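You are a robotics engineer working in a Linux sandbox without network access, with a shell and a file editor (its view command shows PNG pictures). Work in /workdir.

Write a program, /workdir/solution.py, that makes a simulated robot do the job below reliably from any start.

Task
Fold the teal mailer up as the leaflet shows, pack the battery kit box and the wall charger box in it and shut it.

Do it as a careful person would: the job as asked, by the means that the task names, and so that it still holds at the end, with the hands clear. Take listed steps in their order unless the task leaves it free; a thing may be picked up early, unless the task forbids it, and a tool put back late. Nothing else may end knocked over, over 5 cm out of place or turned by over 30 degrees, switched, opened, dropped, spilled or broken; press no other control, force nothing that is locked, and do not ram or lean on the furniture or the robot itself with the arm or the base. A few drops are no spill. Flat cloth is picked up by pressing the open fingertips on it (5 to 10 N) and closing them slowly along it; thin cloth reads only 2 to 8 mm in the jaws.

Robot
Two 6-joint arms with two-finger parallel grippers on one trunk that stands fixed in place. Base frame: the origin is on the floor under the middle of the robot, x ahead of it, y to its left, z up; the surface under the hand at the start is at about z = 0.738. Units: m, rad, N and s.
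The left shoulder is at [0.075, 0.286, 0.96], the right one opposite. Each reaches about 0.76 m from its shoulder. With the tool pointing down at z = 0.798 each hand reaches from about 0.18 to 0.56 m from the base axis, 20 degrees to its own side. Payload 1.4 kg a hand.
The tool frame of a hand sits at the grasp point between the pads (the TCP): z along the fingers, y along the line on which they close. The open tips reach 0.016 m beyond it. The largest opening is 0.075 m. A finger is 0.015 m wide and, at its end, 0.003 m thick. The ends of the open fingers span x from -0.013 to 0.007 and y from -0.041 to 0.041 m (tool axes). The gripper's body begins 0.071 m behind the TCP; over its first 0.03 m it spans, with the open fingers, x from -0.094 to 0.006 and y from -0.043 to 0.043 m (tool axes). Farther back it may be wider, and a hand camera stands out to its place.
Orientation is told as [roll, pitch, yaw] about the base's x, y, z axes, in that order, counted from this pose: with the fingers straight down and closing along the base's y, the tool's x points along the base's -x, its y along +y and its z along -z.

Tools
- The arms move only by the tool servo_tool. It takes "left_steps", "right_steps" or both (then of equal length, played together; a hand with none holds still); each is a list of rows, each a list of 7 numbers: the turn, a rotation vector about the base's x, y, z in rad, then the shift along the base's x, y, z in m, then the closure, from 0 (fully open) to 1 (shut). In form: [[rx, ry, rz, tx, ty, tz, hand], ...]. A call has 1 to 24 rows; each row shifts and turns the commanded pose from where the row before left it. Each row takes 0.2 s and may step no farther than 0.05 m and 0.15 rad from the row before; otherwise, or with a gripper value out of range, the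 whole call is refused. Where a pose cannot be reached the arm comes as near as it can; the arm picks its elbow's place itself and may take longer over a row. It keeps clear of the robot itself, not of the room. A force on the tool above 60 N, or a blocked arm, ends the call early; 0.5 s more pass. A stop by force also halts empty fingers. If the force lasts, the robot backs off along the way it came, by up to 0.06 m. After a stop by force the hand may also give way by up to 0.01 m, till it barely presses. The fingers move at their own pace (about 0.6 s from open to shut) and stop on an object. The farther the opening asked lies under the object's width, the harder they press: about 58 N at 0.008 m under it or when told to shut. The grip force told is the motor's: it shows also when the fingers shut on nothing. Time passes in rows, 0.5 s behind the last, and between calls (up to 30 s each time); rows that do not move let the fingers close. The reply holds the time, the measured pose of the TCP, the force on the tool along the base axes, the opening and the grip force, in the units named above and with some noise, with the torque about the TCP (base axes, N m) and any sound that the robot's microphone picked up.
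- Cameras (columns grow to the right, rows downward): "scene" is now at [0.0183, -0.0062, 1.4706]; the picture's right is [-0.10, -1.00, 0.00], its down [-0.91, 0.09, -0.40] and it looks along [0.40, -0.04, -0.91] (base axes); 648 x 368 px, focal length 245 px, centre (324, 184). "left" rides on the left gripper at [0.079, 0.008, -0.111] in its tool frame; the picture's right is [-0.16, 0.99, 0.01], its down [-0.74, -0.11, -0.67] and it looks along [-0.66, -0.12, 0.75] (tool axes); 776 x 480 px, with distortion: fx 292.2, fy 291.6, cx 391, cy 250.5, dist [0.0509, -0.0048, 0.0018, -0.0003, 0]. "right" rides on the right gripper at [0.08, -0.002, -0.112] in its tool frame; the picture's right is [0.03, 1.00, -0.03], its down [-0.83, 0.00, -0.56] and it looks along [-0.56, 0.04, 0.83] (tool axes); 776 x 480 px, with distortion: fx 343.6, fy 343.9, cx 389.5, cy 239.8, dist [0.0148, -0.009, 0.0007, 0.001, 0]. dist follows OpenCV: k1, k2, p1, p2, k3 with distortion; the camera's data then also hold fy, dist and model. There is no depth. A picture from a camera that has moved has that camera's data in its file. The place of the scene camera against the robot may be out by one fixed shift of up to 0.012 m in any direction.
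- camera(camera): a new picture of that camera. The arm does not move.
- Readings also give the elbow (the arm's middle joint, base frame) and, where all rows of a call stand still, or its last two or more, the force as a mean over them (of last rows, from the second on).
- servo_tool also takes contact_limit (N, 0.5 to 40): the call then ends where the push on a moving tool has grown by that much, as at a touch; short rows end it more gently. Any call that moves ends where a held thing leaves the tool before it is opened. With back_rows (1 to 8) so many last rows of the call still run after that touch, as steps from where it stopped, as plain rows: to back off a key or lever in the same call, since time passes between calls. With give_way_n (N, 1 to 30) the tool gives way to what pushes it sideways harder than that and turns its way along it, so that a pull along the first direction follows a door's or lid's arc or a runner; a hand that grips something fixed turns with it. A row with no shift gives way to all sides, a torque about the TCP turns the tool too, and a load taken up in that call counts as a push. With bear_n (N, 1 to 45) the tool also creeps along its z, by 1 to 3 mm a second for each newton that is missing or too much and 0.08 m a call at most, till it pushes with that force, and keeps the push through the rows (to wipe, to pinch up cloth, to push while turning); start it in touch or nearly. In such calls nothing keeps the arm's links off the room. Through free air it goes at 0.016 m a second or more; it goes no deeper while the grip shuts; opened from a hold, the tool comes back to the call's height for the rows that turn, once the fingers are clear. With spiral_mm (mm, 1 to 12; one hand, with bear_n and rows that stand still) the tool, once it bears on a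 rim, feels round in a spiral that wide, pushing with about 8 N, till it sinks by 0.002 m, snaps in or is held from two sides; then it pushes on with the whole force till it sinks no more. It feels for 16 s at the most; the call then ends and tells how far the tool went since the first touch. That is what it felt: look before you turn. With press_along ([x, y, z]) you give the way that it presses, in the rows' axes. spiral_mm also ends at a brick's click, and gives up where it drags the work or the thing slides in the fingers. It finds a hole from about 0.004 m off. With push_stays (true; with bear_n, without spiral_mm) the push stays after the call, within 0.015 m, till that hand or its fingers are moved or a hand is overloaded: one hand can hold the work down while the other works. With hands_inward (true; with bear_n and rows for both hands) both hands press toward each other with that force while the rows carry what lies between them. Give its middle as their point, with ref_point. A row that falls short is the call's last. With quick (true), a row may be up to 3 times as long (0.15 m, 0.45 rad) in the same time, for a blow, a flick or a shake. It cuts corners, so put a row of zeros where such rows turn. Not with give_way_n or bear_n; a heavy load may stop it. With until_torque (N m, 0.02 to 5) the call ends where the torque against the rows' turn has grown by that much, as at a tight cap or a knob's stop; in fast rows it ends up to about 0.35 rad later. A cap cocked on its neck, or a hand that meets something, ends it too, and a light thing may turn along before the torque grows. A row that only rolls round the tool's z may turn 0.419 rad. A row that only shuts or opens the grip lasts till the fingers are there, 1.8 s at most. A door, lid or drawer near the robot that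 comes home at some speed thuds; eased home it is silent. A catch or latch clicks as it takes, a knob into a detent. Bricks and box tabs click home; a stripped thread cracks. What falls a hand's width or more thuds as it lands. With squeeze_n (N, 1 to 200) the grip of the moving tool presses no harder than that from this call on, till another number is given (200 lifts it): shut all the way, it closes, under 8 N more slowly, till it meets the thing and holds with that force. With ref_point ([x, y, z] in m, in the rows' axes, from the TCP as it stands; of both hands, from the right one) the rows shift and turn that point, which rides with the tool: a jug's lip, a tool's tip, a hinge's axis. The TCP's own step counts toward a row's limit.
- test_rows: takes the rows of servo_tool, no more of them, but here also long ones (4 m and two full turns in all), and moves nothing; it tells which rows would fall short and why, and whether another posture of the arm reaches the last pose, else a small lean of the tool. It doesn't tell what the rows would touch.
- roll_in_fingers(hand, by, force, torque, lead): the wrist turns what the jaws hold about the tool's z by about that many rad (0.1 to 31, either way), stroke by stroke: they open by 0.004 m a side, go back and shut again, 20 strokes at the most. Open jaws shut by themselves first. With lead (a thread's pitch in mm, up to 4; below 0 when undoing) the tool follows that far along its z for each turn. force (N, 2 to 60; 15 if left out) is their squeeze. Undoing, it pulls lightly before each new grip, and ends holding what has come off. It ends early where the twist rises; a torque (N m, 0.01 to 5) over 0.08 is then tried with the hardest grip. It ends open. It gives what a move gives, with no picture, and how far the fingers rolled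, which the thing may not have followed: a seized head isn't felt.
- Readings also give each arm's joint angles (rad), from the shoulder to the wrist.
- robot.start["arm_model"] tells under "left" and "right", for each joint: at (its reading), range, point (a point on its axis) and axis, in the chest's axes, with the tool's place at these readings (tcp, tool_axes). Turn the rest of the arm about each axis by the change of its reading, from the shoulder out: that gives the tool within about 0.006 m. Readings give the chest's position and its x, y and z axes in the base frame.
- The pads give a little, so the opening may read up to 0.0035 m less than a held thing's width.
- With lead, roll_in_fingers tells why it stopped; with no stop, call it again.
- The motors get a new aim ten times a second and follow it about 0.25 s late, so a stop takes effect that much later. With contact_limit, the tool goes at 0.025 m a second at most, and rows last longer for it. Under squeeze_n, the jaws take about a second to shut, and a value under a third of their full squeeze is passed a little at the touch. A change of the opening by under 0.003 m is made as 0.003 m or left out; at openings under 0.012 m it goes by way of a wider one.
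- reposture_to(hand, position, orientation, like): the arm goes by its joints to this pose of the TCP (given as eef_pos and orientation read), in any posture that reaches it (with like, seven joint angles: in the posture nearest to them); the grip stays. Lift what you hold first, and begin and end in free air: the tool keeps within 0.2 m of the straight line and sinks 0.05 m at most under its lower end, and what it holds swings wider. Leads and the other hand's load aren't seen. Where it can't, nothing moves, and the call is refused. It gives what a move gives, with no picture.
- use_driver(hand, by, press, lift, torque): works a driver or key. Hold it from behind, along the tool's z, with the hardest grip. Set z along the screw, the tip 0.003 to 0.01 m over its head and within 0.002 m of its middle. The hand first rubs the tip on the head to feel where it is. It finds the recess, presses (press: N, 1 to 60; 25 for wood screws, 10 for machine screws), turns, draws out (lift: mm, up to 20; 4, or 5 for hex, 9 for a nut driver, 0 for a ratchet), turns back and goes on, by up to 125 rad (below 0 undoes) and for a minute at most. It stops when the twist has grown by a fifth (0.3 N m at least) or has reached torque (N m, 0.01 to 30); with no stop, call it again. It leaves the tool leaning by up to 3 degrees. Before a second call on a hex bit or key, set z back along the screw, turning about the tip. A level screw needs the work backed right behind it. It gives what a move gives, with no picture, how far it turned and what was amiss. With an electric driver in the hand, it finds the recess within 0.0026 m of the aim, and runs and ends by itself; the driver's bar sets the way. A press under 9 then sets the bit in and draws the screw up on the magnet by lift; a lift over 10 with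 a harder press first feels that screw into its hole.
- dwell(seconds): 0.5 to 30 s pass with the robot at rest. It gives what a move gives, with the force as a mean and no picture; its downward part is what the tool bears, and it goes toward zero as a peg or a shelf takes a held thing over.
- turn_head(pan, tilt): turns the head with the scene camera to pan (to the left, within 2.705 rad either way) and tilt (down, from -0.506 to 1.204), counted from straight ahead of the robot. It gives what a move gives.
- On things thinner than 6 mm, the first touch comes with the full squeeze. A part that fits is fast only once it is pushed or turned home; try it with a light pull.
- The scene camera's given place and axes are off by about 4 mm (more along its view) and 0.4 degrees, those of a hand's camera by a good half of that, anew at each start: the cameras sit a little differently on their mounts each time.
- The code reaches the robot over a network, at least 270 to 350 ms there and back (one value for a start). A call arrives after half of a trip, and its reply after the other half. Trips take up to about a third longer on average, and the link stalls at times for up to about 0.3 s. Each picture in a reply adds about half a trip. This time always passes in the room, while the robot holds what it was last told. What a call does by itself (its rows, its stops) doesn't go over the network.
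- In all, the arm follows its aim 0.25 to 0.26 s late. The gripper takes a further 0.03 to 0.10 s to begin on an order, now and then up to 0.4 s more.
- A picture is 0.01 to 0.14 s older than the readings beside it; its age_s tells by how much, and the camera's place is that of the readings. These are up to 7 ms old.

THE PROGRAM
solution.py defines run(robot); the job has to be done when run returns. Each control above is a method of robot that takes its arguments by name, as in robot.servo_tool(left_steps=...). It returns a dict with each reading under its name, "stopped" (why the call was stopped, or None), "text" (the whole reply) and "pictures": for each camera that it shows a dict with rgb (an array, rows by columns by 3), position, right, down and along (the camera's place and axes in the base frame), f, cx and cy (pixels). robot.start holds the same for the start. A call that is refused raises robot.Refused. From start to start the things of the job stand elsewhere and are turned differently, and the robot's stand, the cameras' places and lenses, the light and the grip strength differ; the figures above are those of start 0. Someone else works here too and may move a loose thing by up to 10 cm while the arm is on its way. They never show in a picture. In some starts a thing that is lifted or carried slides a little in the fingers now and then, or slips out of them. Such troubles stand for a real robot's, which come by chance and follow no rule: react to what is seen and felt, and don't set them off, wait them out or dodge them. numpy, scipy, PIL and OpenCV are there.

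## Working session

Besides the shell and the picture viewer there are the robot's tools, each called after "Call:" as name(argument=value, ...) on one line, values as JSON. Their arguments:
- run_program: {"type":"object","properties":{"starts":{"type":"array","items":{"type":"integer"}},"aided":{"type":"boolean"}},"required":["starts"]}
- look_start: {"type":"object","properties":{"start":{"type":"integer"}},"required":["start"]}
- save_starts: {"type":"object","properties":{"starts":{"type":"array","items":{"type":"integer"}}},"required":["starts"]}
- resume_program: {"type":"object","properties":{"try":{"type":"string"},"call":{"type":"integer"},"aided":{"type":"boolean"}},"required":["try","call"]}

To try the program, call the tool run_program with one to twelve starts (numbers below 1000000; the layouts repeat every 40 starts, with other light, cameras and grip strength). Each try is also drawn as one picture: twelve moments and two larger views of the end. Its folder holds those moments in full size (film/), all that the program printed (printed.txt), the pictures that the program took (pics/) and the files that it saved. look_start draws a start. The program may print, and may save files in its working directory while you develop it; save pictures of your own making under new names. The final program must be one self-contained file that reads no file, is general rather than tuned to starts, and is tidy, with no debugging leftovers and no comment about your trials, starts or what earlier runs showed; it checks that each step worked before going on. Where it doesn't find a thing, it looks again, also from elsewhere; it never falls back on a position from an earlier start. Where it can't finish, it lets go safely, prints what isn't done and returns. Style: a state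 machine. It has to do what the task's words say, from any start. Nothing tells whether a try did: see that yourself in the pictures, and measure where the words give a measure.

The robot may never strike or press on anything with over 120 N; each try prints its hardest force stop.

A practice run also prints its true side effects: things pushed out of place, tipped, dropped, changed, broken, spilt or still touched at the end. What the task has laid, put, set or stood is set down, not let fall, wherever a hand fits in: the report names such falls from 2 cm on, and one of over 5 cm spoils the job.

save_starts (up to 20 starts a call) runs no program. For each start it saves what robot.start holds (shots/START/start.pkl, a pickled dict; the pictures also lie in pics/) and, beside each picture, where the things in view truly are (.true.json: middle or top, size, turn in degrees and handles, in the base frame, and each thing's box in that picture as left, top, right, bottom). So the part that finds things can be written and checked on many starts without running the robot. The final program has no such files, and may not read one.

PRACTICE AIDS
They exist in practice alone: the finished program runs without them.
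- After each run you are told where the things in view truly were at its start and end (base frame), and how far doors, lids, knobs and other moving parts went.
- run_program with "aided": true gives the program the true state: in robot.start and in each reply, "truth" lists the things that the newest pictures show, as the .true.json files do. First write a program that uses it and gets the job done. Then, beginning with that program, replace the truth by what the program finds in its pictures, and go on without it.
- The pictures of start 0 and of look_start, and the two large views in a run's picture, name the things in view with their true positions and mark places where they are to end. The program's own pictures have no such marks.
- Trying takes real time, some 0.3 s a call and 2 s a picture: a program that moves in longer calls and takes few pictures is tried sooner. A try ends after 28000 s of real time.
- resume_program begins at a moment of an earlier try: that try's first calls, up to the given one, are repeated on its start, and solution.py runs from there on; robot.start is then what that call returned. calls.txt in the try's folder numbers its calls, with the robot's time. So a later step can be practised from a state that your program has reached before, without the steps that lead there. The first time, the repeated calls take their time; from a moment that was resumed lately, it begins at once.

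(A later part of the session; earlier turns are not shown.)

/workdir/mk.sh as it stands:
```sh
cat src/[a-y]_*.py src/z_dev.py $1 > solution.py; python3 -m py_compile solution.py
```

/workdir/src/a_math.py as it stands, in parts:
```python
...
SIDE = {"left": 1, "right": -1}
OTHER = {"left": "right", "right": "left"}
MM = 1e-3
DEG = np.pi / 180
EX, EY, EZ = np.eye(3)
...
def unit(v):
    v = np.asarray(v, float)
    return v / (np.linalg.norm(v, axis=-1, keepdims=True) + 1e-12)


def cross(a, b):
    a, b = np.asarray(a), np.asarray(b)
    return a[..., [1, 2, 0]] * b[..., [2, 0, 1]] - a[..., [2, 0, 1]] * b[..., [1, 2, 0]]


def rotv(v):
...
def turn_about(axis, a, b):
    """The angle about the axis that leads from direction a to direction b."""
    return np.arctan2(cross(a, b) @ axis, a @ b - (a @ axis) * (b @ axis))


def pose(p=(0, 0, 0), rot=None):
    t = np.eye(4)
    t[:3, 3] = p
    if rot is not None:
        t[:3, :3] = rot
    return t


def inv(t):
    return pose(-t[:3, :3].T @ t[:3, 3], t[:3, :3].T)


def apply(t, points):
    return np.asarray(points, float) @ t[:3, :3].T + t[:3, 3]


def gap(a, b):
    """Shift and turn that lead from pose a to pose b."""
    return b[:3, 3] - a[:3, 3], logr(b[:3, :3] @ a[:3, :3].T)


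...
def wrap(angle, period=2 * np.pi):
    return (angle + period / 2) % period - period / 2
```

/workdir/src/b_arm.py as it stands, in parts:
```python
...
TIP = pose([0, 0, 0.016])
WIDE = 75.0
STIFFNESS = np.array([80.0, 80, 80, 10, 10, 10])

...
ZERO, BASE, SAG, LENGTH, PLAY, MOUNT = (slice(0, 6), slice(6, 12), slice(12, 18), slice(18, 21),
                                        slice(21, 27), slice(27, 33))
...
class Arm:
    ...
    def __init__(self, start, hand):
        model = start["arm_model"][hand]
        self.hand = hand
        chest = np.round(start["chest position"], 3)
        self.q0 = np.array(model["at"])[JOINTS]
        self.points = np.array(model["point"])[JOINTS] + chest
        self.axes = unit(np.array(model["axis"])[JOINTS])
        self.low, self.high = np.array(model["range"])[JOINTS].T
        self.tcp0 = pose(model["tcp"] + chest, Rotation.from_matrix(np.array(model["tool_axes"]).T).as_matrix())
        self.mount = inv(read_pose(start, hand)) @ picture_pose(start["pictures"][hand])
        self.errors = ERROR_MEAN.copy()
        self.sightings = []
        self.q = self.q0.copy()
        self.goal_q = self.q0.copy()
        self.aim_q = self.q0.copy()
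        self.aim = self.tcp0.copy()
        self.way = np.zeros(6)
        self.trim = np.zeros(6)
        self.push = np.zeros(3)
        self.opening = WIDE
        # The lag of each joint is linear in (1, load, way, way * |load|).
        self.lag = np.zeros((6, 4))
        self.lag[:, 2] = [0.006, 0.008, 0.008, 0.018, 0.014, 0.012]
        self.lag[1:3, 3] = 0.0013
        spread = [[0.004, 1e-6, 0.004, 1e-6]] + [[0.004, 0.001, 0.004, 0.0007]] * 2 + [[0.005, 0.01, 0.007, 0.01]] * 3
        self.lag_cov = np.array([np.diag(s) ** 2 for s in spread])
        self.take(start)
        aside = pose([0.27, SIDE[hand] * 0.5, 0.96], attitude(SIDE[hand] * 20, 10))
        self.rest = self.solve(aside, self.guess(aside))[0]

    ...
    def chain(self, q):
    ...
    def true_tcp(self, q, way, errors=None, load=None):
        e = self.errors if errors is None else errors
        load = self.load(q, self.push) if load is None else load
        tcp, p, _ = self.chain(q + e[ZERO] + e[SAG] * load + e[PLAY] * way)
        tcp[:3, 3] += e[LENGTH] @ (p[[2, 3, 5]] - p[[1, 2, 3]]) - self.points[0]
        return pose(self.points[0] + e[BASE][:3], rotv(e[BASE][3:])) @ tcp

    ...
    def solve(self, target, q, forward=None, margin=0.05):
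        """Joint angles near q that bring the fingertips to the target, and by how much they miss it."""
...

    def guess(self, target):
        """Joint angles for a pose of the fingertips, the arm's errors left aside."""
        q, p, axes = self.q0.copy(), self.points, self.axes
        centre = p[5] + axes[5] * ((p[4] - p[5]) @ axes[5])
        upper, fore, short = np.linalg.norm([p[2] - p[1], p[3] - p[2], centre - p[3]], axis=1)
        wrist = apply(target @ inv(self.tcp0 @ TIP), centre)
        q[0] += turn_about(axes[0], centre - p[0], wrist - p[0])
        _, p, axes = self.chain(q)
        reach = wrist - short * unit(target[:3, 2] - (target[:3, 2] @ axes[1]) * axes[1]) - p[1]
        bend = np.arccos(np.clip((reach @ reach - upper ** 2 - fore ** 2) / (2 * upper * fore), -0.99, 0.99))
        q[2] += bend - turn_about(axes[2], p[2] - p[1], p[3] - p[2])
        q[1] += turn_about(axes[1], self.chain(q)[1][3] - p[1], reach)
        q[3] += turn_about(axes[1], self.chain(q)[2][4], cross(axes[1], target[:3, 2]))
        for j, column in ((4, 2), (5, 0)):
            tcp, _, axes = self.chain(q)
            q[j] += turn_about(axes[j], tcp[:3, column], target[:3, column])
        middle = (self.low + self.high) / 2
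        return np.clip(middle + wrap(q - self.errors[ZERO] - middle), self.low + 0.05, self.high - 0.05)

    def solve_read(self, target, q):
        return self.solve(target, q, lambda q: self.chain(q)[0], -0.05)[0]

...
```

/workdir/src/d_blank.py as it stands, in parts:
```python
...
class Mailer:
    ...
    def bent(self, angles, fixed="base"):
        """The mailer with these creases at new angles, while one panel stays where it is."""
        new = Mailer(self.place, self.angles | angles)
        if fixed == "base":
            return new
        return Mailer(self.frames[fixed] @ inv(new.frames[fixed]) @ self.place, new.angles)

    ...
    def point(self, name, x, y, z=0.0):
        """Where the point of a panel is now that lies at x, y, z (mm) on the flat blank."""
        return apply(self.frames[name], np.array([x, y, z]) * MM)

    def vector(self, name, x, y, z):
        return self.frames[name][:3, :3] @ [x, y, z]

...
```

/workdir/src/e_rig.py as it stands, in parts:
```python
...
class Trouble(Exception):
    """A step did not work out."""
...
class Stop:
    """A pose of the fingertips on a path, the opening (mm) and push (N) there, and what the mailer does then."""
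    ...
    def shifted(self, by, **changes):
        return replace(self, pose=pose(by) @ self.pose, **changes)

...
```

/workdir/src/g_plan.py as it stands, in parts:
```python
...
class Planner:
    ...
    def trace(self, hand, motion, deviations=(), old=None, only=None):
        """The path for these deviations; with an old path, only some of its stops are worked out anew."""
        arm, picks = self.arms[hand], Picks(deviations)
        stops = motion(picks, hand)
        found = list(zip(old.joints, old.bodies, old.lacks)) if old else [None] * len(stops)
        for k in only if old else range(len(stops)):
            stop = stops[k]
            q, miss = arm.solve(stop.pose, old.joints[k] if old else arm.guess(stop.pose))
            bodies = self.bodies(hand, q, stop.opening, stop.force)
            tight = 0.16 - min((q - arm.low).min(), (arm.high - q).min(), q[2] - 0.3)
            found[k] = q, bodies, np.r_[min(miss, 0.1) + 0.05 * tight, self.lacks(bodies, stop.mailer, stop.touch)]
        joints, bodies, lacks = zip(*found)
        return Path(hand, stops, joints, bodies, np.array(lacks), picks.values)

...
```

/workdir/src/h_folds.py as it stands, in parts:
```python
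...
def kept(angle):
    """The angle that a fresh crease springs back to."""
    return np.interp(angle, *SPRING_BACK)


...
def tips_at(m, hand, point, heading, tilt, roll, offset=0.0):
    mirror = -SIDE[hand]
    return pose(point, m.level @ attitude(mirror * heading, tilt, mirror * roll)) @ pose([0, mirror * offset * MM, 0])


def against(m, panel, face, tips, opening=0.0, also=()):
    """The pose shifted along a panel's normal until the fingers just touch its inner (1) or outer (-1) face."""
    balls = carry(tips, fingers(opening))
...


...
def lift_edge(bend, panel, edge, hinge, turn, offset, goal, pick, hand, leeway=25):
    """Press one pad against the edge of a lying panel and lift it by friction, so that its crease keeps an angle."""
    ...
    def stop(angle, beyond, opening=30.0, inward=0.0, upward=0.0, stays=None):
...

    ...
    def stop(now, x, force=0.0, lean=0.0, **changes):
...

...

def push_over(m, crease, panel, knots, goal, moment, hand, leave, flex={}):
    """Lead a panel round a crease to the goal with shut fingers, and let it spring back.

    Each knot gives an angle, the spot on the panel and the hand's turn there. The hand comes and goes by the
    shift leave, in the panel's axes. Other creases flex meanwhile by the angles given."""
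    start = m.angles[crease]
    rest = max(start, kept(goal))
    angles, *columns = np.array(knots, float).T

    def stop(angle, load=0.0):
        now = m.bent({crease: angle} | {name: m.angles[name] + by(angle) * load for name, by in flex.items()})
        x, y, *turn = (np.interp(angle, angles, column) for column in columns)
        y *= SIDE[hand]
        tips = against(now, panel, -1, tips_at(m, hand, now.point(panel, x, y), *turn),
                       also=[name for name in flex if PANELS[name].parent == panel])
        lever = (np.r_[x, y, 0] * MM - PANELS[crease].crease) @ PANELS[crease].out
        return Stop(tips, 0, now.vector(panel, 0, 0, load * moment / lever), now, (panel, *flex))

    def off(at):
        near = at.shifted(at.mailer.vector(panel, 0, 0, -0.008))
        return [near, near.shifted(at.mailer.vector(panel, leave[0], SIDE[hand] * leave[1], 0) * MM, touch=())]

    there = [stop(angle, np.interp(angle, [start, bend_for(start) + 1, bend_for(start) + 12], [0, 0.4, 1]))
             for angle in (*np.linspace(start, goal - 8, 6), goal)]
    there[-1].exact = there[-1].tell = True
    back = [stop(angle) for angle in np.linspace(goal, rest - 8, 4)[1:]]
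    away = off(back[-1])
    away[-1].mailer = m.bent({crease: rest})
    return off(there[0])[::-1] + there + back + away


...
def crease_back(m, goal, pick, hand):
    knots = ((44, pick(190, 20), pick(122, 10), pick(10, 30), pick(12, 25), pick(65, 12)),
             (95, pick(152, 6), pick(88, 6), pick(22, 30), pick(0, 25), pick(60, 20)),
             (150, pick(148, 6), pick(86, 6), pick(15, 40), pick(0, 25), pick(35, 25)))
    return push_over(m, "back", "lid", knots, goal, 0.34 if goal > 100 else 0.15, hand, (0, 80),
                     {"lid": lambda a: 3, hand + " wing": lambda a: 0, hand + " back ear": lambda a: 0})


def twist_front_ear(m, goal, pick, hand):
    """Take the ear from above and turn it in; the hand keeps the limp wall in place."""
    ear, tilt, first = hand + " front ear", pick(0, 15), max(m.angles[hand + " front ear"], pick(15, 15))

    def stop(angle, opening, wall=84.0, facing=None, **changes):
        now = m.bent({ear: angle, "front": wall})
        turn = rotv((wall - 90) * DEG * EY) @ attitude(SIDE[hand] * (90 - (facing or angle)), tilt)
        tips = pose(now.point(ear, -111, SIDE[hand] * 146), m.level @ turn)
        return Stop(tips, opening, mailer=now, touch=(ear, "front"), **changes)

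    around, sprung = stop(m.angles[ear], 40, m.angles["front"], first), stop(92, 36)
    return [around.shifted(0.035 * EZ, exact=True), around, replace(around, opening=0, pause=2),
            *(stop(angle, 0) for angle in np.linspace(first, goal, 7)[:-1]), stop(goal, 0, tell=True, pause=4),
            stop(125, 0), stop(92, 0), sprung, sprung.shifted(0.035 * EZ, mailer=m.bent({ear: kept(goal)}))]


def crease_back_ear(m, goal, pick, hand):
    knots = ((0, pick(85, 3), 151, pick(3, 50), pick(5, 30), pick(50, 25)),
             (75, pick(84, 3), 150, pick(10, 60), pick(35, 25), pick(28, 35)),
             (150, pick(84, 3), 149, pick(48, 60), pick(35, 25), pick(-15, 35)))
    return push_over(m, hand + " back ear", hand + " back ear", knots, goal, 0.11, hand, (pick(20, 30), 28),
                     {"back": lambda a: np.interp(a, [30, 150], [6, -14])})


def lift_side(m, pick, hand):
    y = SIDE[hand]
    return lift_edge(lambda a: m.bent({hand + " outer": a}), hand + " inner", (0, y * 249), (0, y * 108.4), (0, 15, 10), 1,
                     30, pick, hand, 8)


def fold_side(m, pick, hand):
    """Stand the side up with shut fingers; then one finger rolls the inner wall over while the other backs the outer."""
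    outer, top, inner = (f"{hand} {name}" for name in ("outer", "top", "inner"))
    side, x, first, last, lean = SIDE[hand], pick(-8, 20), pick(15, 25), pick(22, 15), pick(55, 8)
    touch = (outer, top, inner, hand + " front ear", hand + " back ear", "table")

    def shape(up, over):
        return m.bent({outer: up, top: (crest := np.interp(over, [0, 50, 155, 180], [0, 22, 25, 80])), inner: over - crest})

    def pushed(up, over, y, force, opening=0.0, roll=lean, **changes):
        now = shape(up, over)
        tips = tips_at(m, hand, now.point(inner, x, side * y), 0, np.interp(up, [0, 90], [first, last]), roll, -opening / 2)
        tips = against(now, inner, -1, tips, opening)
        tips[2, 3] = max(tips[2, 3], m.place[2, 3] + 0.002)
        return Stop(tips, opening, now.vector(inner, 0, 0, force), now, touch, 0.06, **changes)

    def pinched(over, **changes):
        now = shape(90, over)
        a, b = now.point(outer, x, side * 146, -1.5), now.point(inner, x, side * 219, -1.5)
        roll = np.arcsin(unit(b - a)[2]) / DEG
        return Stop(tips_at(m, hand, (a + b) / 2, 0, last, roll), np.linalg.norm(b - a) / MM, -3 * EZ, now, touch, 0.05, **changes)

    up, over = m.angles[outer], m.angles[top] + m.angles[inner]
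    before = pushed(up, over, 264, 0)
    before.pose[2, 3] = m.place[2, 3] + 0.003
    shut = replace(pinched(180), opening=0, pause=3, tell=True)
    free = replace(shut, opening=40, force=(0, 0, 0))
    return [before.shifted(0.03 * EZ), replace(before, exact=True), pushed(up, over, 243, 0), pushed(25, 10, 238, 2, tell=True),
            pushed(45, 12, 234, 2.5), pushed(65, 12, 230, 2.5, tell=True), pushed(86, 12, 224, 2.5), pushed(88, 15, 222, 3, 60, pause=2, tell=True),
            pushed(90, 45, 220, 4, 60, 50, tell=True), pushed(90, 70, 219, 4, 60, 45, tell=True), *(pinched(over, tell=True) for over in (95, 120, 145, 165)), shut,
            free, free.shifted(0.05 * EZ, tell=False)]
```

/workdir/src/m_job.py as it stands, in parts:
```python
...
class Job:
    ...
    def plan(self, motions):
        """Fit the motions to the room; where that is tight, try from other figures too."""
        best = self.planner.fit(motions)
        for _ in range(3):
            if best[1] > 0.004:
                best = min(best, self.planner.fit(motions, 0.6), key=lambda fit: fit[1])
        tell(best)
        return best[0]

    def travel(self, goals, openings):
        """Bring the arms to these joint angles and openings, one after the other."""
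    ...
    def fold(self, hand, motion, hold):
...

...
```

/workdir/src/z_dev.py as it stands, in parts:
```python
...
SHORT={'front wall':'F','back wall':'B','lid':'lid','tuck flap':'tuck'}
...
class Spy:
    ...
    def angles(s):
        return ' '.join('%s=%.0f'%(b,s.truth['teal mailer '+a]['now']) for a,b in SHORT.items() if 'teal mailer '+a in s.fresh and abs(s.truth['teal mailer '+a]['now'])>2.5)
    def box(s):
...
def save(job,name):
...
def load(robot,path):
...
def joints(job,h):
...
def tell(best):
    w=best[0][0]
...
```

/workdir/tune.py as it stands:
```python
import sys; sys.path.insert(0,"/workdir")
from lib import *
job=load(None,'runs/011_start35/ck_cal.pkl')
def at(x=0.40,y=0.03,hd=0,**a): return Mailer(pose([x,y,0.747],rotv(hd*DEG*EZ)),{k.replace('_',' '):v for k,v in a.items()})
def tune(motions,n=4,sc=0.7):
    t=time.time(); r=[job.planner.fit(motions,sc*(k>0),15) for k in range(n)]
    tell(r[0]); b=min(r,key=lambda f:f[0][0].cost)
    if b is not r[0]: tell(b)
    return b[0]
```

Call:
resume_program(try="runs/036_start35", call=70, aided=true)

```text
start 35: the program crashed; ended at 444 s after 81 calls; force stops 0; side effects: post box right inner is still touched; picture: runs/041_start35/film.png
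truly, at the start (base frame, m): teal mailer middle [0.415, 0.032, 0.749], turned -93.0 degrees; battery kit box middle [0.621, -0.221, 0.756], turned -160.0 degrees; teal mailer inside top [0.419, 0.032, 0.75], turned -93.0 degrees; wall charger box middle [0.401, -0.259, 0.761], turned 163.0 degrees; teal mailer right inner wall middle [0.403, -0.186, 0.749], turned to 0.0 degrees (shut 90.0, open 0.0); teal mailer right wall top middle [0.405, -0.148, 0.749], turned to 0.0 degrees (shut 90.0, open 0.0); teal mailer right front ear middle [0.308, -0.097, 0.749], turned to -0.0 degrees (shut 90.0, open 0.0); teal mailer right outer wall middle [0.407, -0.111, 0.749], turned to 0.0 degrees (shut 90.0, open 0.0); yellow cloth middle [0.463, 0.563, 0.766], its own corners [[0.547, 0.576, 0.753], [0.496, 0.514, 0.75], [0.377, 0.542, 0.748], [0.424, 0.676, 0.75]], 29% lying open; teal mailer left inner wall middle [0.428, 0.25, 0.749], turned to 0.0 degrees (shut 90.0, open 0.0); camera module middle [0.485, -0.385, 0.765], turned -106.0 degrees; teal mailer left wall top middle [0.426, 0.213, 0.749], turned to 0.0 degrees (shut 90.0, open 0.0); teal mailer left front ear middle [0.324, 0.173, 0.749], turned to -0.0 degrees (shut 90.0, open 0.0); teal mailer right back ear middle [0.507, -0.108, 0.749], turned to 0.0 degrees (shut 90.0, open 0.0); camera module middle [0.472, -0.432, 0.765], turned -106.0 degrees; teal mailer left outer wall middle [0.424, 0.175, 0.749], turned to 0.0 degrees (shut 90.0, open 0.0)
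truly, at the end (base frame, m): teal mailer middle [0.417, 0.029, 0.749], turned -91.0 degrees; battery kit box middle [0.62, -0.218, 0.756], turned -160.0 degrees; teal mailer inside top [0.421, 0.029, 0.75], turned -91.0 degrees; wall charger box middle [0.401, -0.259, 0.761], turned 164.0 degrees; teal mailer right inner wall middle [0.413, -0.189, 0.749], turned to 0.4 degrees (shut 90.0, open 0.0); teal mailer right wall top middle [0.413, -0.152, 0.749], turned to -0.4 degrees (shut 90.0, open 0.0); teal mailer left lid wing middle [0.531, 0.15, 0.876], turned to 0.1 degrees (shut 90.0, open 0.0); teal mailer right outer wall middle [0.414, -0.114, 0.749], turned to -0.0 degrees (shut 90.0, open 0.0); teal mailer left back ear middle [0.468, 0.135, 0.79], turned to 86.0 degrees (shut 90.0, open 0.0); teal mailer right front ear middle [0.374, -0.078, 0.785], turned to 84.7 degrees (shut 90.0, open 0.0); teal mailer right back ear middle [0.464, -0.079, 0.79], turned to 85.6 degrees (shut 90.0, open 0.0); teal mailer left outer wall middle [0.42, 0.172, 0.749], turned to 0.2 degrees (shut 90.0, open 0.0); teal mailer left wall top middle [0.421, 0.21, 0.749], turned to -0.1 degrees (shut 90.0, open 0.0); teal mailer lid middle [0.528, 0.027, 0.875], turned to 0.3 degrees (shut 90.0, open 0.0); teal mailer left inner wall middle [0.421, 0.247, 0.749], turned to 0.3 degrees (shut 90.0, open 0.0); teal mailer back wall middle [0.495, 0.028, 0.781], turned to 70.5 degrees (shut 90.0, open 0.0)
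truly, parts that move: teal mailer right inner wall turns from 90 (shut) to 0 (open) degrees: 0 at the start, 0 to 1.5 on the way, 0.4 at the end; teal mailer right wall top turns from 90 (shut) to 0 (open) degrees: 0 at the start, -0.4 to 1.2 on the way, -0.4 at the end; teal mailer right front ear turns from 90 (shut) to 0 (open) degrees: -0 at the start, -28.5 to 158.1 on the way, 84.7 at the end; teal mailer right outer wall turns from 90 (shut) to 0 (open) degrees: 0 at the start, -3.6 to 7.8 on the way, -0 at the end; teal mailer left inner wall turns from 90 (shut) to 0 (open) degrees: 0 at the start, 0 to 1.4 on the way, 0.3 at the end; teal mailer left wall top turns from 90 (shut) to 0 (open) degrees: 0 at the start, -0.4 to 1.1 on the way, -0.1 at the end; teal mailer left front ear turns from 90 (shut) to 0 (open) degrees: -0 at the start, -28.5 to 157.9 on the way, 85 at the end; teal mailer right back ear turns from 90 (shut) to 0 (open) degrees: 0 at the start, -31.3 to 164.8 on the way, 85.6 at the end
.1]
miss left 0.05181141550480035 [ 0.1  1.3  0.5  1.5  0.7 -0.1]
miss left 0.01142811156477019 [ 0.1  1.5  0.1  1.5  0.7 -0.1]
miss left 0.03170093793504186 [ 0.1  1.5  0.2  1.5  0.7 -0.1]
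miss left 0.05185147544788918 [ 0.1  1.4  0.3  1.5  0.7 -0.1]
miss left 0.03223069144657137 [ 0.1  1.5  0.2  1.5  0.7 -0.1]
miss left 0.0508579243654521 [ 0.1  1.4  0.3  1.5  0.7 -0.1]
miss left 0.03346359512208982 [ 0.1  1.5  0.2  1.5  0.7 -0.1]
miss left 0.04947233092855826 [ 0.1  1.4  0.3  1.5  0.7 -0.1]
miss left 0.03594911448717058 [ 0.1  1.4  0.3  1.5  0.8 -0.1]
miss left 0.025654250700442593 [ 0.1  1.3  0.4  1.5  0.8 -0.1]
150 at |l 83.5,108.2,89.2 e-3.0,16.9,13.5 F5,6,3 | B=75 lFE=85 lBE=86 rFE=85 rBE=86 rO=8 [0.417, 0.028, 0.763] -91.0 t8
miss left 0.01953034830773978 [ 0.1  1.4  0.4  1.5  0.8 -0.1]
miss left 0.04075676597606345 [ 0.1  1.4  0.3  1.5  0.7 -0.1]
miss left 0.03206925041054405 [ 0.1  1.5  0.1  1.5  0.7 -0.1]
miss left 0.04701755186574157 [ 0.   1.3  0.5  1.4  0.6 -0.1]
miss left 0.023211868530213262 [ 0.   1.5  0.1  1.5  0.6 -0.1]
miss left 0.0513643685123756 [ 0.   1.3  0.5  1.4  0.6 -0.1]
miss left 0.03750163739274125 [-0.   1.5  0.1  1.5  0.6 -0.1]
miss left 0.06844351135502913 [-0.1  1.3  0.5  1.4  0.6 -0.2]
miss left 0.05401467054621674 [-0.1  1.5  0.1  1.5  0.7 -0.2]
miss left 0.08417964353559128 [-0.1  1.3  0.5  1.4  0.7 -0.3]
   [151] left hand out of reach, approached as far as the arm can: row 7 (row 7: the arm can't take that pose from this posture; short by 0.013 m and 0.035 rad)
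["left hand out of reach, approached as far as the arm can: row 7 (row 7: the arm can't take that pose from this posture; short by 0.013 m and 0.035 rad)"] None
Traceback (most recent call last):
  File "solution.py", line 1303, in run
    m=job.fold('left',partial(crease_back,m,93),H('right')); save(job,'b')
  File "solution.py", line 1147, in fold
    self.follow(work, holder=holder)
    ~~~~~~~~~~~^^^^^^^^^^^^^^^^^^^^^
  File "solution.py", line 1136, in follow
    self.rig.move(moves)
    ~~~~~~~~~~~~~^^^^^^^
  File "solution.py", line 649, in move
    return self.play(rows, **options)
           ~~~~~~~~~^^^^^^^^^^^^^^^^^
  File "solution.py", line 627, in play
    raise Trouble("a move was cut short")
<run_path>.Trouble: a move was cut short
```

```bash
cd /workdir && grep -v -E "^miss|^plan|^ " runs/041_start35/printed.txt | cut -c1-150 | head -20
```

```text
79 at |r 10.7,-82.3,38.7 e14.0,2.9,0.7 F5,0,14 | B=150 lid=4 lBE=-31 rBE=-31 rW=7 
sync [416.  25. 747.] hd -0.6 tilt 0.0 lBE=-16 rBE=-16 rW=7
93 at |r -24.7,34.2,26.1 e0.2,-1.1,2.6 F-7,-2,17 | F=149 B=84 lFE=-28 lBE=-16 rFE=-28 rBE=-16 
sync [416.  25. 747.] hd -0.6 tilt 0.0 F=85 B=84 lFE=-12 lBE=-16 rFE=-12 rW=7
CHECKPOINT a 98
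104 at |r 60.0,-61.7,28.2 e7.1,3.4,4.3 F-3,-2,1 | F=85 B=73 lFE=-12 lBE=-16 rBE=165 rW=7 
sync [416.  25. 747.] hd -0.6 tilt 0.0 F=85 lFE=-12 lBE=-16 rFE=-12 rBE=86 rW=7
115 at |r -56.9,-64.4,44.6 e-1.1,2.4,-1.4 F2,3,-1 w2.1 | F=84 B=74 lFE=-12 lBE=-15 lO=-3 rFE=158 rBE=86 [0.418, 0.029, 0.75] -91.0 t1
sync [413.  25. 747.] hd -1.3 tilt 0.0 F=84 lFE=-12 lBE=-15 rFE=85 rBE=86 rW=7
127 at |l 64.3,66.6,29.4 e10.6,-0.9,6.0 F-4,-1,1 | B=64 lFE=-12 lBE=165 rFE=85 rBE=86 [0.418, 0.029, 0.749] -91.0 t0
sync [413.  25. 747.] hd -1.3 tilt 0.0 F=84 lFE=-12 lBE=86 rFE=85 rBE=86
139 at |l -56.8,64.8,45.5 e-1.0,-2.0,-0.5 F2,-3,-2 w2.1 | F=84 B=64 lFE=158 lBE=86 rFE=85 rBE=86 rO=-4 [0.417, 0.029, 0.75] -91.0 t1
sync [413.  25. 747.] hd -1.1 tilt 0.0 F=84 lFE=85 lBE=86 rFE=85 rBE=86
150 at |l 83.5,108.2,89.2 e-3.0,16.9,13.5 F5,6,3 | B=75 lFE=85 lBE=86 rFE=85 rBE=86 rO=8 [0.417, 0.028, 0.763] -91.0 t8
["left hand out of reach, approached as far as the arm can: row 7 (row 7: the arm can't take that pose from this posture; short by 0.013 m and 0.035 r
Traceback (most recent call last):
<run_path>.Trouble: a move was cut short
```

```bash
cd /workdir && python3 - <<'E'
s=open('src/h_folds.py').read()
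s=s.replace('0.34 if goal > 100 else 0.15','0.34')
s=s.replace("moment, hand, leave, flex={}):","moment, hand, leave, flex={}, rest=None):").replace("rest = max(start, kept(goal))\n","rest = rest or max(start, kept(goal))\n")
s=s.replace('''def twist_front_ear(''','''def stand_back(m, pick, hand):
    spot = pick(195, 25), pick(125, 12), pick(12, 30), pick(10, 25), pick(62, 20)
    return push_over(m, "back", hand + " wing", [(0, *spot)], 93, 0.1, hand, (0, 60),
                     {"lid": lambda a: 2, hand + " wing": lambda a: 2}, 87)


def twist_front_ear(''')
open('src/h_folds.py','w').write(s)
s=open('src/m_job.py').read()
s=s.replace("        tell(best)\n","        tell(best)\n        if best[1] > 0.012:\n            raise Trouble(\"there is no room for a motion\")\n")
open('src/m_job.py','w').write(s)
E
cat > exp/e16.py <<'E'
def run(robot):
    job=load(robot,'/workdir/runs/041_start35/ck_a.pkl'); rig=job.rig
    m=job.mailer
    H=lambda s:partial(hold_down,job.mailer,s+' inner',((0,15),(200,10)),((85,30),(35,12),(0,0)),opening=75,force=28)
    HB=lambda:partial(hold_down,job.mailer,'base',((-12,25),(25,30)),((45,60),(26,20),(12,30)))
    for h in ('right','left'):
        m=job.fold(h,partial(crease_back_ear,m,155),H(OTHER[h]))
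        m=job.fold(h,partial(twist_front_ear,m,158),H(OTHER[h]))
    save(job,'a')
    m=job.fold('left',partial(stand_back,m),H('right')); save(job,'b')
    m=job.fold('left',partial(lift_side,m),HB()); save(job,'c')
    m=job.fold('left',partial(fold_side,m),HB()); save(job,'d')
E
sh mk.sh exp/e16.py; python3 dry.py
```

```text
plan r[85,-1,6,51,84,5,43,24,83,40,33,-15,20] l[0,200,85,35,0] B-5@0 c0.5
plan r[4,17] l[0,200,85,35,0] B-5@0 c0.4
plan l[87,-28,1,39,84,11,40,29,84,46,36,-16,22] r[0,200,85,35,0] B-5@0 c1.5
plan l[6,14] r[0,200,85,35,0] B-5@0 c0.5
plan l[209,118,23,19,45]R30@0 r[2,200,85,31,0] B0@8 c27.6
dry time 111 calls 141Traceback (most recent call last):
  File "/workdir/dry.py", line 41, in <module>
    with contextlib.redirect_stdout(out): run(fk)
                                          ~~~^^^^
  File "solution.py", line 1310, in run
  File "solution.py", line 1152, in fold
  File "solution.py", line 1107, in plan
Trouble: there is no room for a motion
```

```bash
cd /workdir && python3 - <<'E'
s=open('src/b_arm.py').read()
a=s.index('    def guess(self, target):'); b=s.index('    def solve_read')
s=s[:a]+'''    def ideal_joints(self, target):
        """The joint angles of a faultless arm without stops for a pose of the fingertips, and how far it falls short."""
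        q, p, axes = self.q0.copy(), self.points, self.axes
        centre = p[5] + axes[5] * ((p[4] - p[5]) @ axes[5])
        upper, fore, short = np.linalg.norm([p[2] - p[1], p[3] - p[2], centre - p[3]], axis=1)
        moved = target @ inv(self.tcp0 @ TIP)
        turns = [turn_about(axes[0], centre - p[0], apply(moved, centre) - p[0])]
        back = rotv(-turns[0] * axes[0])
        wrist, rot = p[0] + back @ (apply(moved, centre) - p[0]), back @ moved[:3, :3]
        along = rot @ self.tcp0[:3, 2]
        span = wrist - short * unit(along - (along @ axes[1]) * axes[1]) - p[1]
        bend = np.arccos(np.clip((span @ span - upper ** 2 - fore ** 2) / (2 * upper * fore), -0.99, 0.99))
        elbow = bend - turn_about(axes[2], p[2] - p[1], p[3] - p[2])
        turns += [turn_about(axes[1], p[2] - p[1] + rotv(elbow * axes[2]) @ (p[3] - p[2]), span), elbow]
        done = rotv(turns[1] * axes[1]) @ rotv(elbow * axes[2])
        for j, was, wanted in ((3, axes[4], cross(axes[1], along)), (4, self.tcp0[:3, 2], along),
                               (5, self.tcp0[:3, 0], rot @ self.tcp0[:3, 0])):
            turns.append(turn_about(axes[j], was, done.T @ wanted))
            done = done @ rotv(turns[j] * axes[j])
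        middle = (self.low + self.high) / 2
        return middle + wrap(q + turns - middle), max(0, np.linalg.norm(span) - 0.995 * (upper + fore))

    def reach(self, target):
        """Joint angles for a true pose of the fingertips, and how far (about in m) it lies outside easy reach."""
        q = self.ideal_joints(target)[0]
        error = inv(self.true_tcp(q - self.errors[ZERO], self.way) @ TIP) @ self.chain(q)[0] @ TIP
        q, short = self.ideal_joints(target @ error)
        q -= self.errors[ZERO]
        return q, short + 0.05 * (EASY - np.minimum(q - self.low, self.high - q)).max()

'''+s[b:]
s=s.replace("self.rest = self.solve(aside, self.guess(aside))[0]","self.rest = self.reach(aside)[0]")
s=s.replace("STIFFNESS = ","EASY = np.array([0.16, 0.16, 0.43, 0.16, 0.3, 0.16])\nSTIFFNESS = ")
open('src/b_arm.py','w').write(s)
s=open('src/g_plan.py').read()
s=s.replace('''            q, miss = arm.solve(stop.pose, old.joints[k] if old else arm.guess(stop.pose))
''','''            q, beyond = arm.reach(stop.pose)
''').replace('''            tight = 0.16 - min((q - arm.low).min(), (arm.high - q).min(), q[2] - 0.3)
''','').replace("np.r_[min(miss, 0.1) + 0.05 * tight, ","np.r_[beyond, ")
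open('src/g_plan.py','w').write(s)
E
cat > tmp/t.py <<'E'
exec(open('tune.py').read())
rng=np.random.default_rng(0)
for h,a in job.arms.items():
    e=[]
    for _ in range(200):
        q=rng.uniform([-1,-0.5,0.6,-1.4,0.35,-1.9],[1,1.5,2.5,1.4,2.8,1.9]);T=a.true_tcp(q,a.way)@TIP
        q2,b=a.reach(T); e.append([np.abs(q2-q).max(),np.linalg.norm(gap(T,a.true_tcp(q2,a.way)@TIP)[0])*1000])
    print(np.percentile(e,[50,80,95,100],axis=0).round(3).tolist())
E
python3 tmp/t.py; sh mk.sh exp/e16.py; time python3 dry.py
```

```text
[[3.15, 147.985], [3.159, 148.124], [3.166, 148.226], [4.547, 148.437]]
[[0.001, 0.115], [0.001, 0.157], [0.003, 0.224], [3.646, 1.599]]
plan r[85,3,5,50,84,11,38,35,84,35,33,-12,20]M11@10 l[-1,200,100,47,0]R57@0 B-31@5 c67.0
dry time 0 calls 98Traceback (most recent call last):
  File "/workdir/dry.py", line 41, in <module>
    with contextlib.redirect_stdout(out): run(fk)
                                          ~~~^^^^
  File "solution.py", line 1318, in run
  File "solution.py", line 1163, in fold
  File "solution.py", line 1118, in plan
Trouble: there is no room for a motion

real	0m6.346s
user	0m6.108s
sys	0m0.440s
```

```bash
cd /workdir && python3 - <<'E'
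s=open('src/b_arm.py').read()
s=s.replace("((3, axes[4], cross(axes[1], along)), (4, self.tcp0[:3, 2], along),","((3, cross(axes[1], self.tcp0[:3, 2]), cross(axes[1], along)), (4, self.tcp0[:3, 2], along),")
open('src/b_arm.py','w').write(s)
E
python3 tmp/t.py; sh mk.sh exp/e16.py; time python3 dry.py
```

```text
[[0.001, 0.241], [0.002, 0.325], [0.004, 0.592], [3.138, 2.66]]
[[0.0, 0.115], [0.001, 0.159], [0.003, 0.23], [3.646, 1.609]]
plan r[85,-3,6,54,84,13,41,25,84,41,35,-21,20] l[0,200,85,35,0] B-4@0 c0.8
plan r[4,16] l[0,200,85,35,0] B-4@0 c0.4
plan l[85,3,5,50,84,10,40,27,84,44,36,-15,20] r[0,200,85,35,0] B-5@0 c0.6
plan l[6,16] r[0,200,85,35,0] B-5@0 c0.5
plan l[209,128,18,21,50] r[0,200,85,35,0] B-5@0 c1.3
plan l[15,0] r[-13,25,42,28,10] B0@0 c0.1
plan l[-8,15,22,55]M5@14 r[-14,28,37,28,13] B0@14 c3.4
dry time 190 calls 185
real	0m11.142s
user	0m11.207s
sys	0m0.132s
```

Call:
resume_program(try="runs/041_start35", call=98, aided=true)

```text
start 35: the program ran to its end; ended at 477 s after 91 calls; force stops 0; side effects: none; picture: runs/042_start35/film.png
truly, at the start (base frame, m): teal mailer middle [0.415, 0.032, 0.749], turned -93.0 degrees; battery kit box middle [0.621, -0.221, 0.756], turned -160.0 degrees; teal mailer inside top [0.419, 0.032, 0.75], turned -93.0 degrees; wall charger box middle [0.401, -0.259, 0.761], turned 163.0 degrees; teal mailer right inner wall middle [0.403, -0.186, 0.749], turned to 0.0 degrees (shut 90.0, open 0.0); teal mailer right wall top middle [0.405, -0.148, 0.749], turned to 0.0 degrees (shut 90.0, open 0.0); teal mailer right front ear middle [0.308, -0.097, 0.749], turned to -0.0 degrees (shut 90.0, open 0.0); teal mailer right outer wall middle [0.407, -0.111, 0.749], turned to 0.0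 degrees (shut 90.0, open 0.0); yellow cloth middle [0.463, 0.563, 0.766], its own corners [[0.547, 0.576, 0.753], [0.496, 0.514, 0.75], [0.377, 0.542, 0.748], [0.424, 0.676, 0.75]], 29% lying open; teal mailer left inner wall middle [0.428, 0.25, 0.749], turned to 0.0 degrees (shut 90.0, open 0.0); camera module middle [0.485, -0.385, 0.765], turned -106.0 degrees; teal mailer left wall top middle [0.426, 0.213, 0.749], turned to 0.0 degrees (shut 90.0, open 0.0); teal mailer left front ear middle [0.324, 0.173, 0.749], turned to -0.0 degrees (shut 90.0, open 0.0); teal mailer right back ear middle [0.507, -0.108, 0.749], turned to 0.0 degrees (shut 90.0, open 0.0); camera module middle [0.472, -0.432, 0.765], turned -106.0 degrees; teal mailer left outer wall middle [0.424, 0.175, 0.749], turned to 0.0 degrees (shut 90.0, open 0.0)
truly, at the end (base frame, m): teal mailer middle [0.417, 0.027, 0.749], turned -91.0 degrees; battery kit box middle [0.62, -0.218, 0.756], turned -160.0 degrees; teal mailer inside top [0.421, 0.027, 0.75], turned -91.0 degrees; wall charger box middle [0.4, -0.26, 0.761], turned 165.0 degrees; teal mailer front wall middle [0.347, 0.028, 0.783], turned to 84.6 degrees (shut 90.0, open 0.0); teal mailer left front ear middle [0.379, 0.135, 0.785], turned to 85.1 degrees (shut 90.0, open 0.0); teal mailer right front ear middle [0.375, -0.08, 0.785], turned to 84.8 degrees (shut 90.0, open 0.0); teal mailer right back ear middle [0.455, -0.081, 0.785], turned to 85.5 degrees (shut 90.0, open 0.0); teal mailer back wall middle [0.487, 0.026, 0.783], turned to 84.0 degrees (shut 90.0, open 0.0); teal mailer left lid wing middle [0.498, 0.149, 0.883], turned to 1.4 degrees (shut 90.0, open 0.0); teal mailer left back ear middle [0.475, 0.157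, 0.783], turned to 27.9 degrees (shut 90.0, open 0.0); teal mailer left outer wall middle [0.42, 0.17, 0.749], turned to 0.6 degrees (shut 90.0, open 0.0); teal mailer right outer wall middle [0.414, -0.116, 0.749], turned to 0.2 degrees (shut 90.0, open 0.0); teal mailer lid middle [0.496, 0.026, 0.882], turned to 1.3 degrees (shut 90.0, open 0.0); teal mailer left wall top middle [0.42, 0.208, 0.749], turned to 0.4 degrees (shut 90.0, open 0.0); teal mailer right lid wing middle [0.491, -0.097, 0.883], turned to 7.1 degrees (shut 90.0, open 0.0)
truly, parts that move: teal mailer right inner wall turns from 90 (shut) to 0 (open) degrees: 0 at the start, 0 to 2.1 on the way, 0.3 at the end; teal mailer right wall top turns from 90 (shut) to 0 (open) degrees: 0 at the start, -0.4 to 1.5 on the way, -0.3 at the end; teal mailer right front ear turns from 90 (shut) to 0 (open) degrees: -0 at the start, -28.5 to 158.1 on the way, 84.8 at the end; teal mailer right outer wall turns from 90 (shut) to 0 (open) degrees: 0 at the start, -4.8 to 1.8 on the way, 0.2 at the end; teal mailer left inner wall turns from 90 (shut) to 0 (open) degrees: 0 at the start, 0 to 17.6 on the way, 15.4 at the end; teal mailer left wall top turns from 90 (shut) to 0 (open) degrees: 0 at the start, -2.9 to 15.3 on the way, 0.4 at the end; teal mailer left front ear turns from 90 (shut) to 0 (open) degrees: -0 at the start, -28.5 to 158.2 on the way, 85.1 at the end; teal mailer right back ear turns from 90 (shut) to 0 (open) degrees: 0 at the start, -31.3 to 164.2 on the way, 85.5 at the end
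4@0 c0.4
115 at |r -56.6,-64.5,44.7 e-0.8,2.2,-1.2 F3,4,-2 w2.1 | F=84 B=73 lFE=-12 lBE=-14 lO=-4 rFE=158 rBE=86 [0.418, 0.029, 0.75] -91.0 t1
sync [414.  25. 747.] hd -1.2 tilt 0.0 F=84 lFE=-12 lBE=-14 rFE=85 rBE=86 rW=7
plan l[85,3,5,50,84,6,39,28,84,46,37,-14,20] r[0,200,85,35,0] B-5@0 c0.3
126 at |l 60.4,61.1,33.9 e10.0,-6.1,9.3 F-2,1,1 | F=84 B=80 lBE=28 rFE=85 rBE=86 [0.418, 0.029, 0.749] -91.0 t0
sync [414.  25. 747.] hd -1.1 tilt 0.0 lFE=-12 lBE=28 rFE=85 rBE=86 rW=7
plan l[6,16] r[0,200,85,35,0] B-5@0 c0.5
137 at |l -56.3,64.6,45.8 e-0.6,-2.2,-0.2 F2,-3,-1 w2.1 | F=84 B=80 lFE=158 lBE=28 rFE=85 rBE=86 rO=-5 [0.417, 0.029, 0.751] -91.0 t1
sync [413.  25. 747.] hd -0.8 tilt 0.0 F=83 lFE=85 lBE=28 rFE=85 rBE=86 rW=7
CHECKPOINT a 142
plan l[208,129,18,20,48] r[0,200,85,35,0] B-5@0 c1.3
147 at |l 66.8,128.7,142.2 e-1.4,-0.2,-0.1 F4,0,1 | lFE=85 lBE=28 lW=3 rFE=85 rBE=86 rW=7 [0.417, 0.029, 0.749] -91.0 t0
sync [413.  25. 747.] hd -0.8 tilt 0.0 lFE=85 lBE=28 rFE=85 rBE=86 rW=7
CHECKPOINT b 152
plan l[15,0] r[-13,25,42,28,10] B0@0 c0.1
sync [413.  25. 747.] hd -0.7 tilt 0.0 F=83 B=85 lFE=85 lBE=28 lI=18 rFE=85 rBE=86 rW=7
CHECKPOINT c 167
plan l[-17,14,19,55]M4@14 r[-12,29,46,31,12] B-2@0 c3.1
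174 at |l -12.8,219.6,65.6 e4.5,-5.1,7.7 F3,2,-2 | F=83 B=85 lFE=85 lBE=28 lI=15 rFE=85 rBE=86 
175 at |l -20.3,147.3,118.4 e-2.9,-6.5,5.7 F2,1,-0 | F=83 B=85 lFE=85 lBE=28 lI=15 rFE=85 rBE=86 
176 at |l -22.7,115.2,89.6 e-5.4,-7.4,0.7 F0,-0,1 w60.2 | F=83 B=85 lFE=85 lBE=28 lI=15 rFE=85 rBE=86 
177 at |l -26.9,95.3,75.4 e-9.6,-7.0,-4.6 F2,1,-1 w60.2 | F=83 B=85 lFE=85 lBE=28 lI=15 rFE=85 rBE=86 
178 at |l -27.9,94.2,59.3 e-10.2,-1.1,-9.3 F-1,0,-1 w60.2 | F=83 B=85 lFE=85 lBE=28 lI=15 rFE=85 rBE=86 
179 at |l -26.4,94.5,43.8 e-9.1,4.1,-11.9 F-2,0,1 w52.8 | F=83 B=85 lFE=85 lBE=28 lI=15 rFE=85 rBE=86 
180 at |l -24.4,96.8,40.6 e-7.1,4.5,-7.8 F-1,0,-2 w41.3 | F=83 B=85 lFE=85 lBE=28 lI=15 rFE=85 rBE=86 
181 at |l -25.4,100.3,35.9 e-8.2,3.3,-7.2 F0,0,-1 w27.3 | F=83 B=85 lFE=85 lBE=28 lI=15 rFE=85 rBE=86 
182 at |l -24.3,105.2,31.6 e-7.0,3.7,-7.5 F-2,2,0 w17.5 | F=83 B=85 lFE=85 lBE=28 lI=15 rFE=85 rBE=86 
183 at |l -21.4,101.5,33.9 e-4.0,-3.4,-2.5 F-2,11,4 w4.2 | F=85 B=85 lFE=92 lBE=28 lI=15 rFE=85 rBE=86 [0.417, 0.029, 0.752] -91.0 t2
184 at |l -19.2,104.4,31.5 e-1.8,-0.6,-4.8 F-1,1,-1 w40.3 | F=85 B=84 lFE=85 lBE=28 lI=15 rFE=85 rBE=86 [0.417, 0.027, 0.749] -91.0 t0
sync [413.  23. 747.] hd -0.9 tilt 0.0 F=85 B=84 lFE=85 lBE=28 rFE=85 rBE=86 rW=7
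CHECKPOINT d 189
```

```bash
cd /workdir && python3 - <<'E'
s=open('src/h_folds.py').read()
a=s.index('def lift_side')
s=s[:a]+'''def lift_side(m, pick, hand):
    inner, y = hand + " inner", SIDE[hand]
    return lift_edge(lambda a: m.bent({inner: a}), inner, (0, y * 249), (0, y * 184.3), (0, 15, 10), 1, 48, pick, hand, 8)


def fold_side(m, pick, hand):
    """Stand the side up with shut fingers; then one finger rolls the inner wall over while the other backs the outer."""
    outer, top, inner = (f"{hand} {name}" for name in ("outer", "top", "inner"))
    side, x, first, last, lean = SIDE[hand], pick(-8, 20), pick(15, 25), pick(22, 15), pick(55, 8)
    touch = (outer, top, inner, hand + " front ear", hand + " back ear", "table")

    def shape(up, over):
        return m.bent({outer: up, top: (crest := np.interp(over, [40, 70, 155, 180], [0, 20, 25, 80])), inner: over - crest})

    def pushed(up, over, y, force, opening=0.0, roll=lean, **changes):
        now = shape(up, over)
        tips = tips_at(m, hand, now.point(inner, x, side * y), 0, np.interp(up, [0, 90], [first, last]), roll, -opening / 2)
        tips = against(now, inner, -1, tips, opening)
        tips[2, 3] = max(tips[2, 3], m.place[2, 3] + 0.002)
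        return Stop(tips, opening, now.vector(inner, 0, 0, force), now, touch, 0.06, **changes)

    def pinched(over, **changes):
        now = shape(90, over)
        a, b = now.point(outer, x, side * 146, -1.5), now.point(inner, x, side * 219, -1.5)
        roll = np.arcsin(unit(b - a)[2]) / DEG
        return Stop(tips_at(m, hand, (a + b) / 2, 0, last, roll), np.linalg.norm(b - a) / MM, -3 * EZ, now, touch, 0.05, **changes)

    up, over = m.angles[outer], m.angles[top] + m.angles[inner]
    before = pushed(up, over, 264, 0)
    before.pose[2, 3] = m.place[2, 3] + 0.003
    shut = replace(pinched(180), opening=0, pause=3, tell=True)
    free = replace(shut, opening=40, force=(0, 0, 0))
    return [before.shifted(0.03 * EZ), replace(before, exact=True), pushed(up, over, 241, 0), pushed(up, 40, 228, 1),
            pushed(up + 2, 52, 211, 3, tell=True), pushed(20, 52, 211, 4.5, tell=True),
            pushed(42, 52, 211, 4.5, tell=True), pushed(64, 52, 212, 4.5, tell=True), pushed(80, 52, 213, 4.5, 0, 48, tell=True),
            pushed(84, 52, 214, 4.5, 55, 48, pause=2, tell=True),
            pushed(90, 72, 217, 4.5, 55, 45, tell=True), *(pinched(over, tell=True) for over in (95, 120, 145, 165)), shut,
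            free, free.shifted(0.05 * EZ, tell=False)]
'''
s=s.replace('''(0, pick(85, 3), 151, pick(3, 50)''','''(0, pick(83, 3), 148, pick(3, 50)''').replace("(75, pick(84, 3), 150,","(75, pick(83, 3), 145,").replace("(150, pick(84, 3), 149,","(150, pick(83, 3), 145,")
s=s.replace("    there[-1].exact = there[-1].tell = True\n","    there[-1].exact = there[-1].tell = True\n    for t in there: t.tell = t.tell or 'ear' in crease\n")
open('src/h_folds.py','w').write(s)
s=open('src/z_dev.py').read()
s=s.replace('''        return ' '.join('%s=%.0f'%(b,s.truth['teal mailer '+a]['now']) for a,b in SHORT.items() if 'teal mailer '+a in s.fresh and abs(s.truth['teal mailer '+a]['now'])>2.5)''','''        o=[]; told=s.__dict__.setdefault('told',{})
        for a,b in SHORT.items():
            if 'teal mailer '+a in s.fresh and abs((v:=s.truth['teal mailer '+a]['now'])-told.get(b,0))>1.5: told[b]=v; o.append('%s=%.0f'%(b,v))
        return ' '.join(o)''')
open('src/z_dev.py','w').write(s)
E
sh mk.sh exp/e16.py; time python3 dry.py
```

```text
plan r[83,1,6,55,83,9,44,24,83,45,34,-21,20] l[0,200,85,35,0] B-4@0 c1.1
plan r[4,16] l[0,200,85,35,0] B-4@0 c0.4
plan l[83,0,5,54,84,10,42,27,84,56,36,-23,20] r[0,200,85,35,0] B-5@0 c0.7
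plan l[6,16] r[0,200,85,35,0] B-5@0 c0.5
plan l[209,128,18,21,50] r[0,200,85,35,0] B-5@0 c1.3
plan l[15,0] r[-13,25,42,28,10] B0@0 c0.1
plan l[-8,15,22,55]M5@15 r[-14,28,37,28,13] B0@15 c3.4
dry time 204 calls 199
real	0m14.710s
user	0m14.550s
sys	0m0.300s
```

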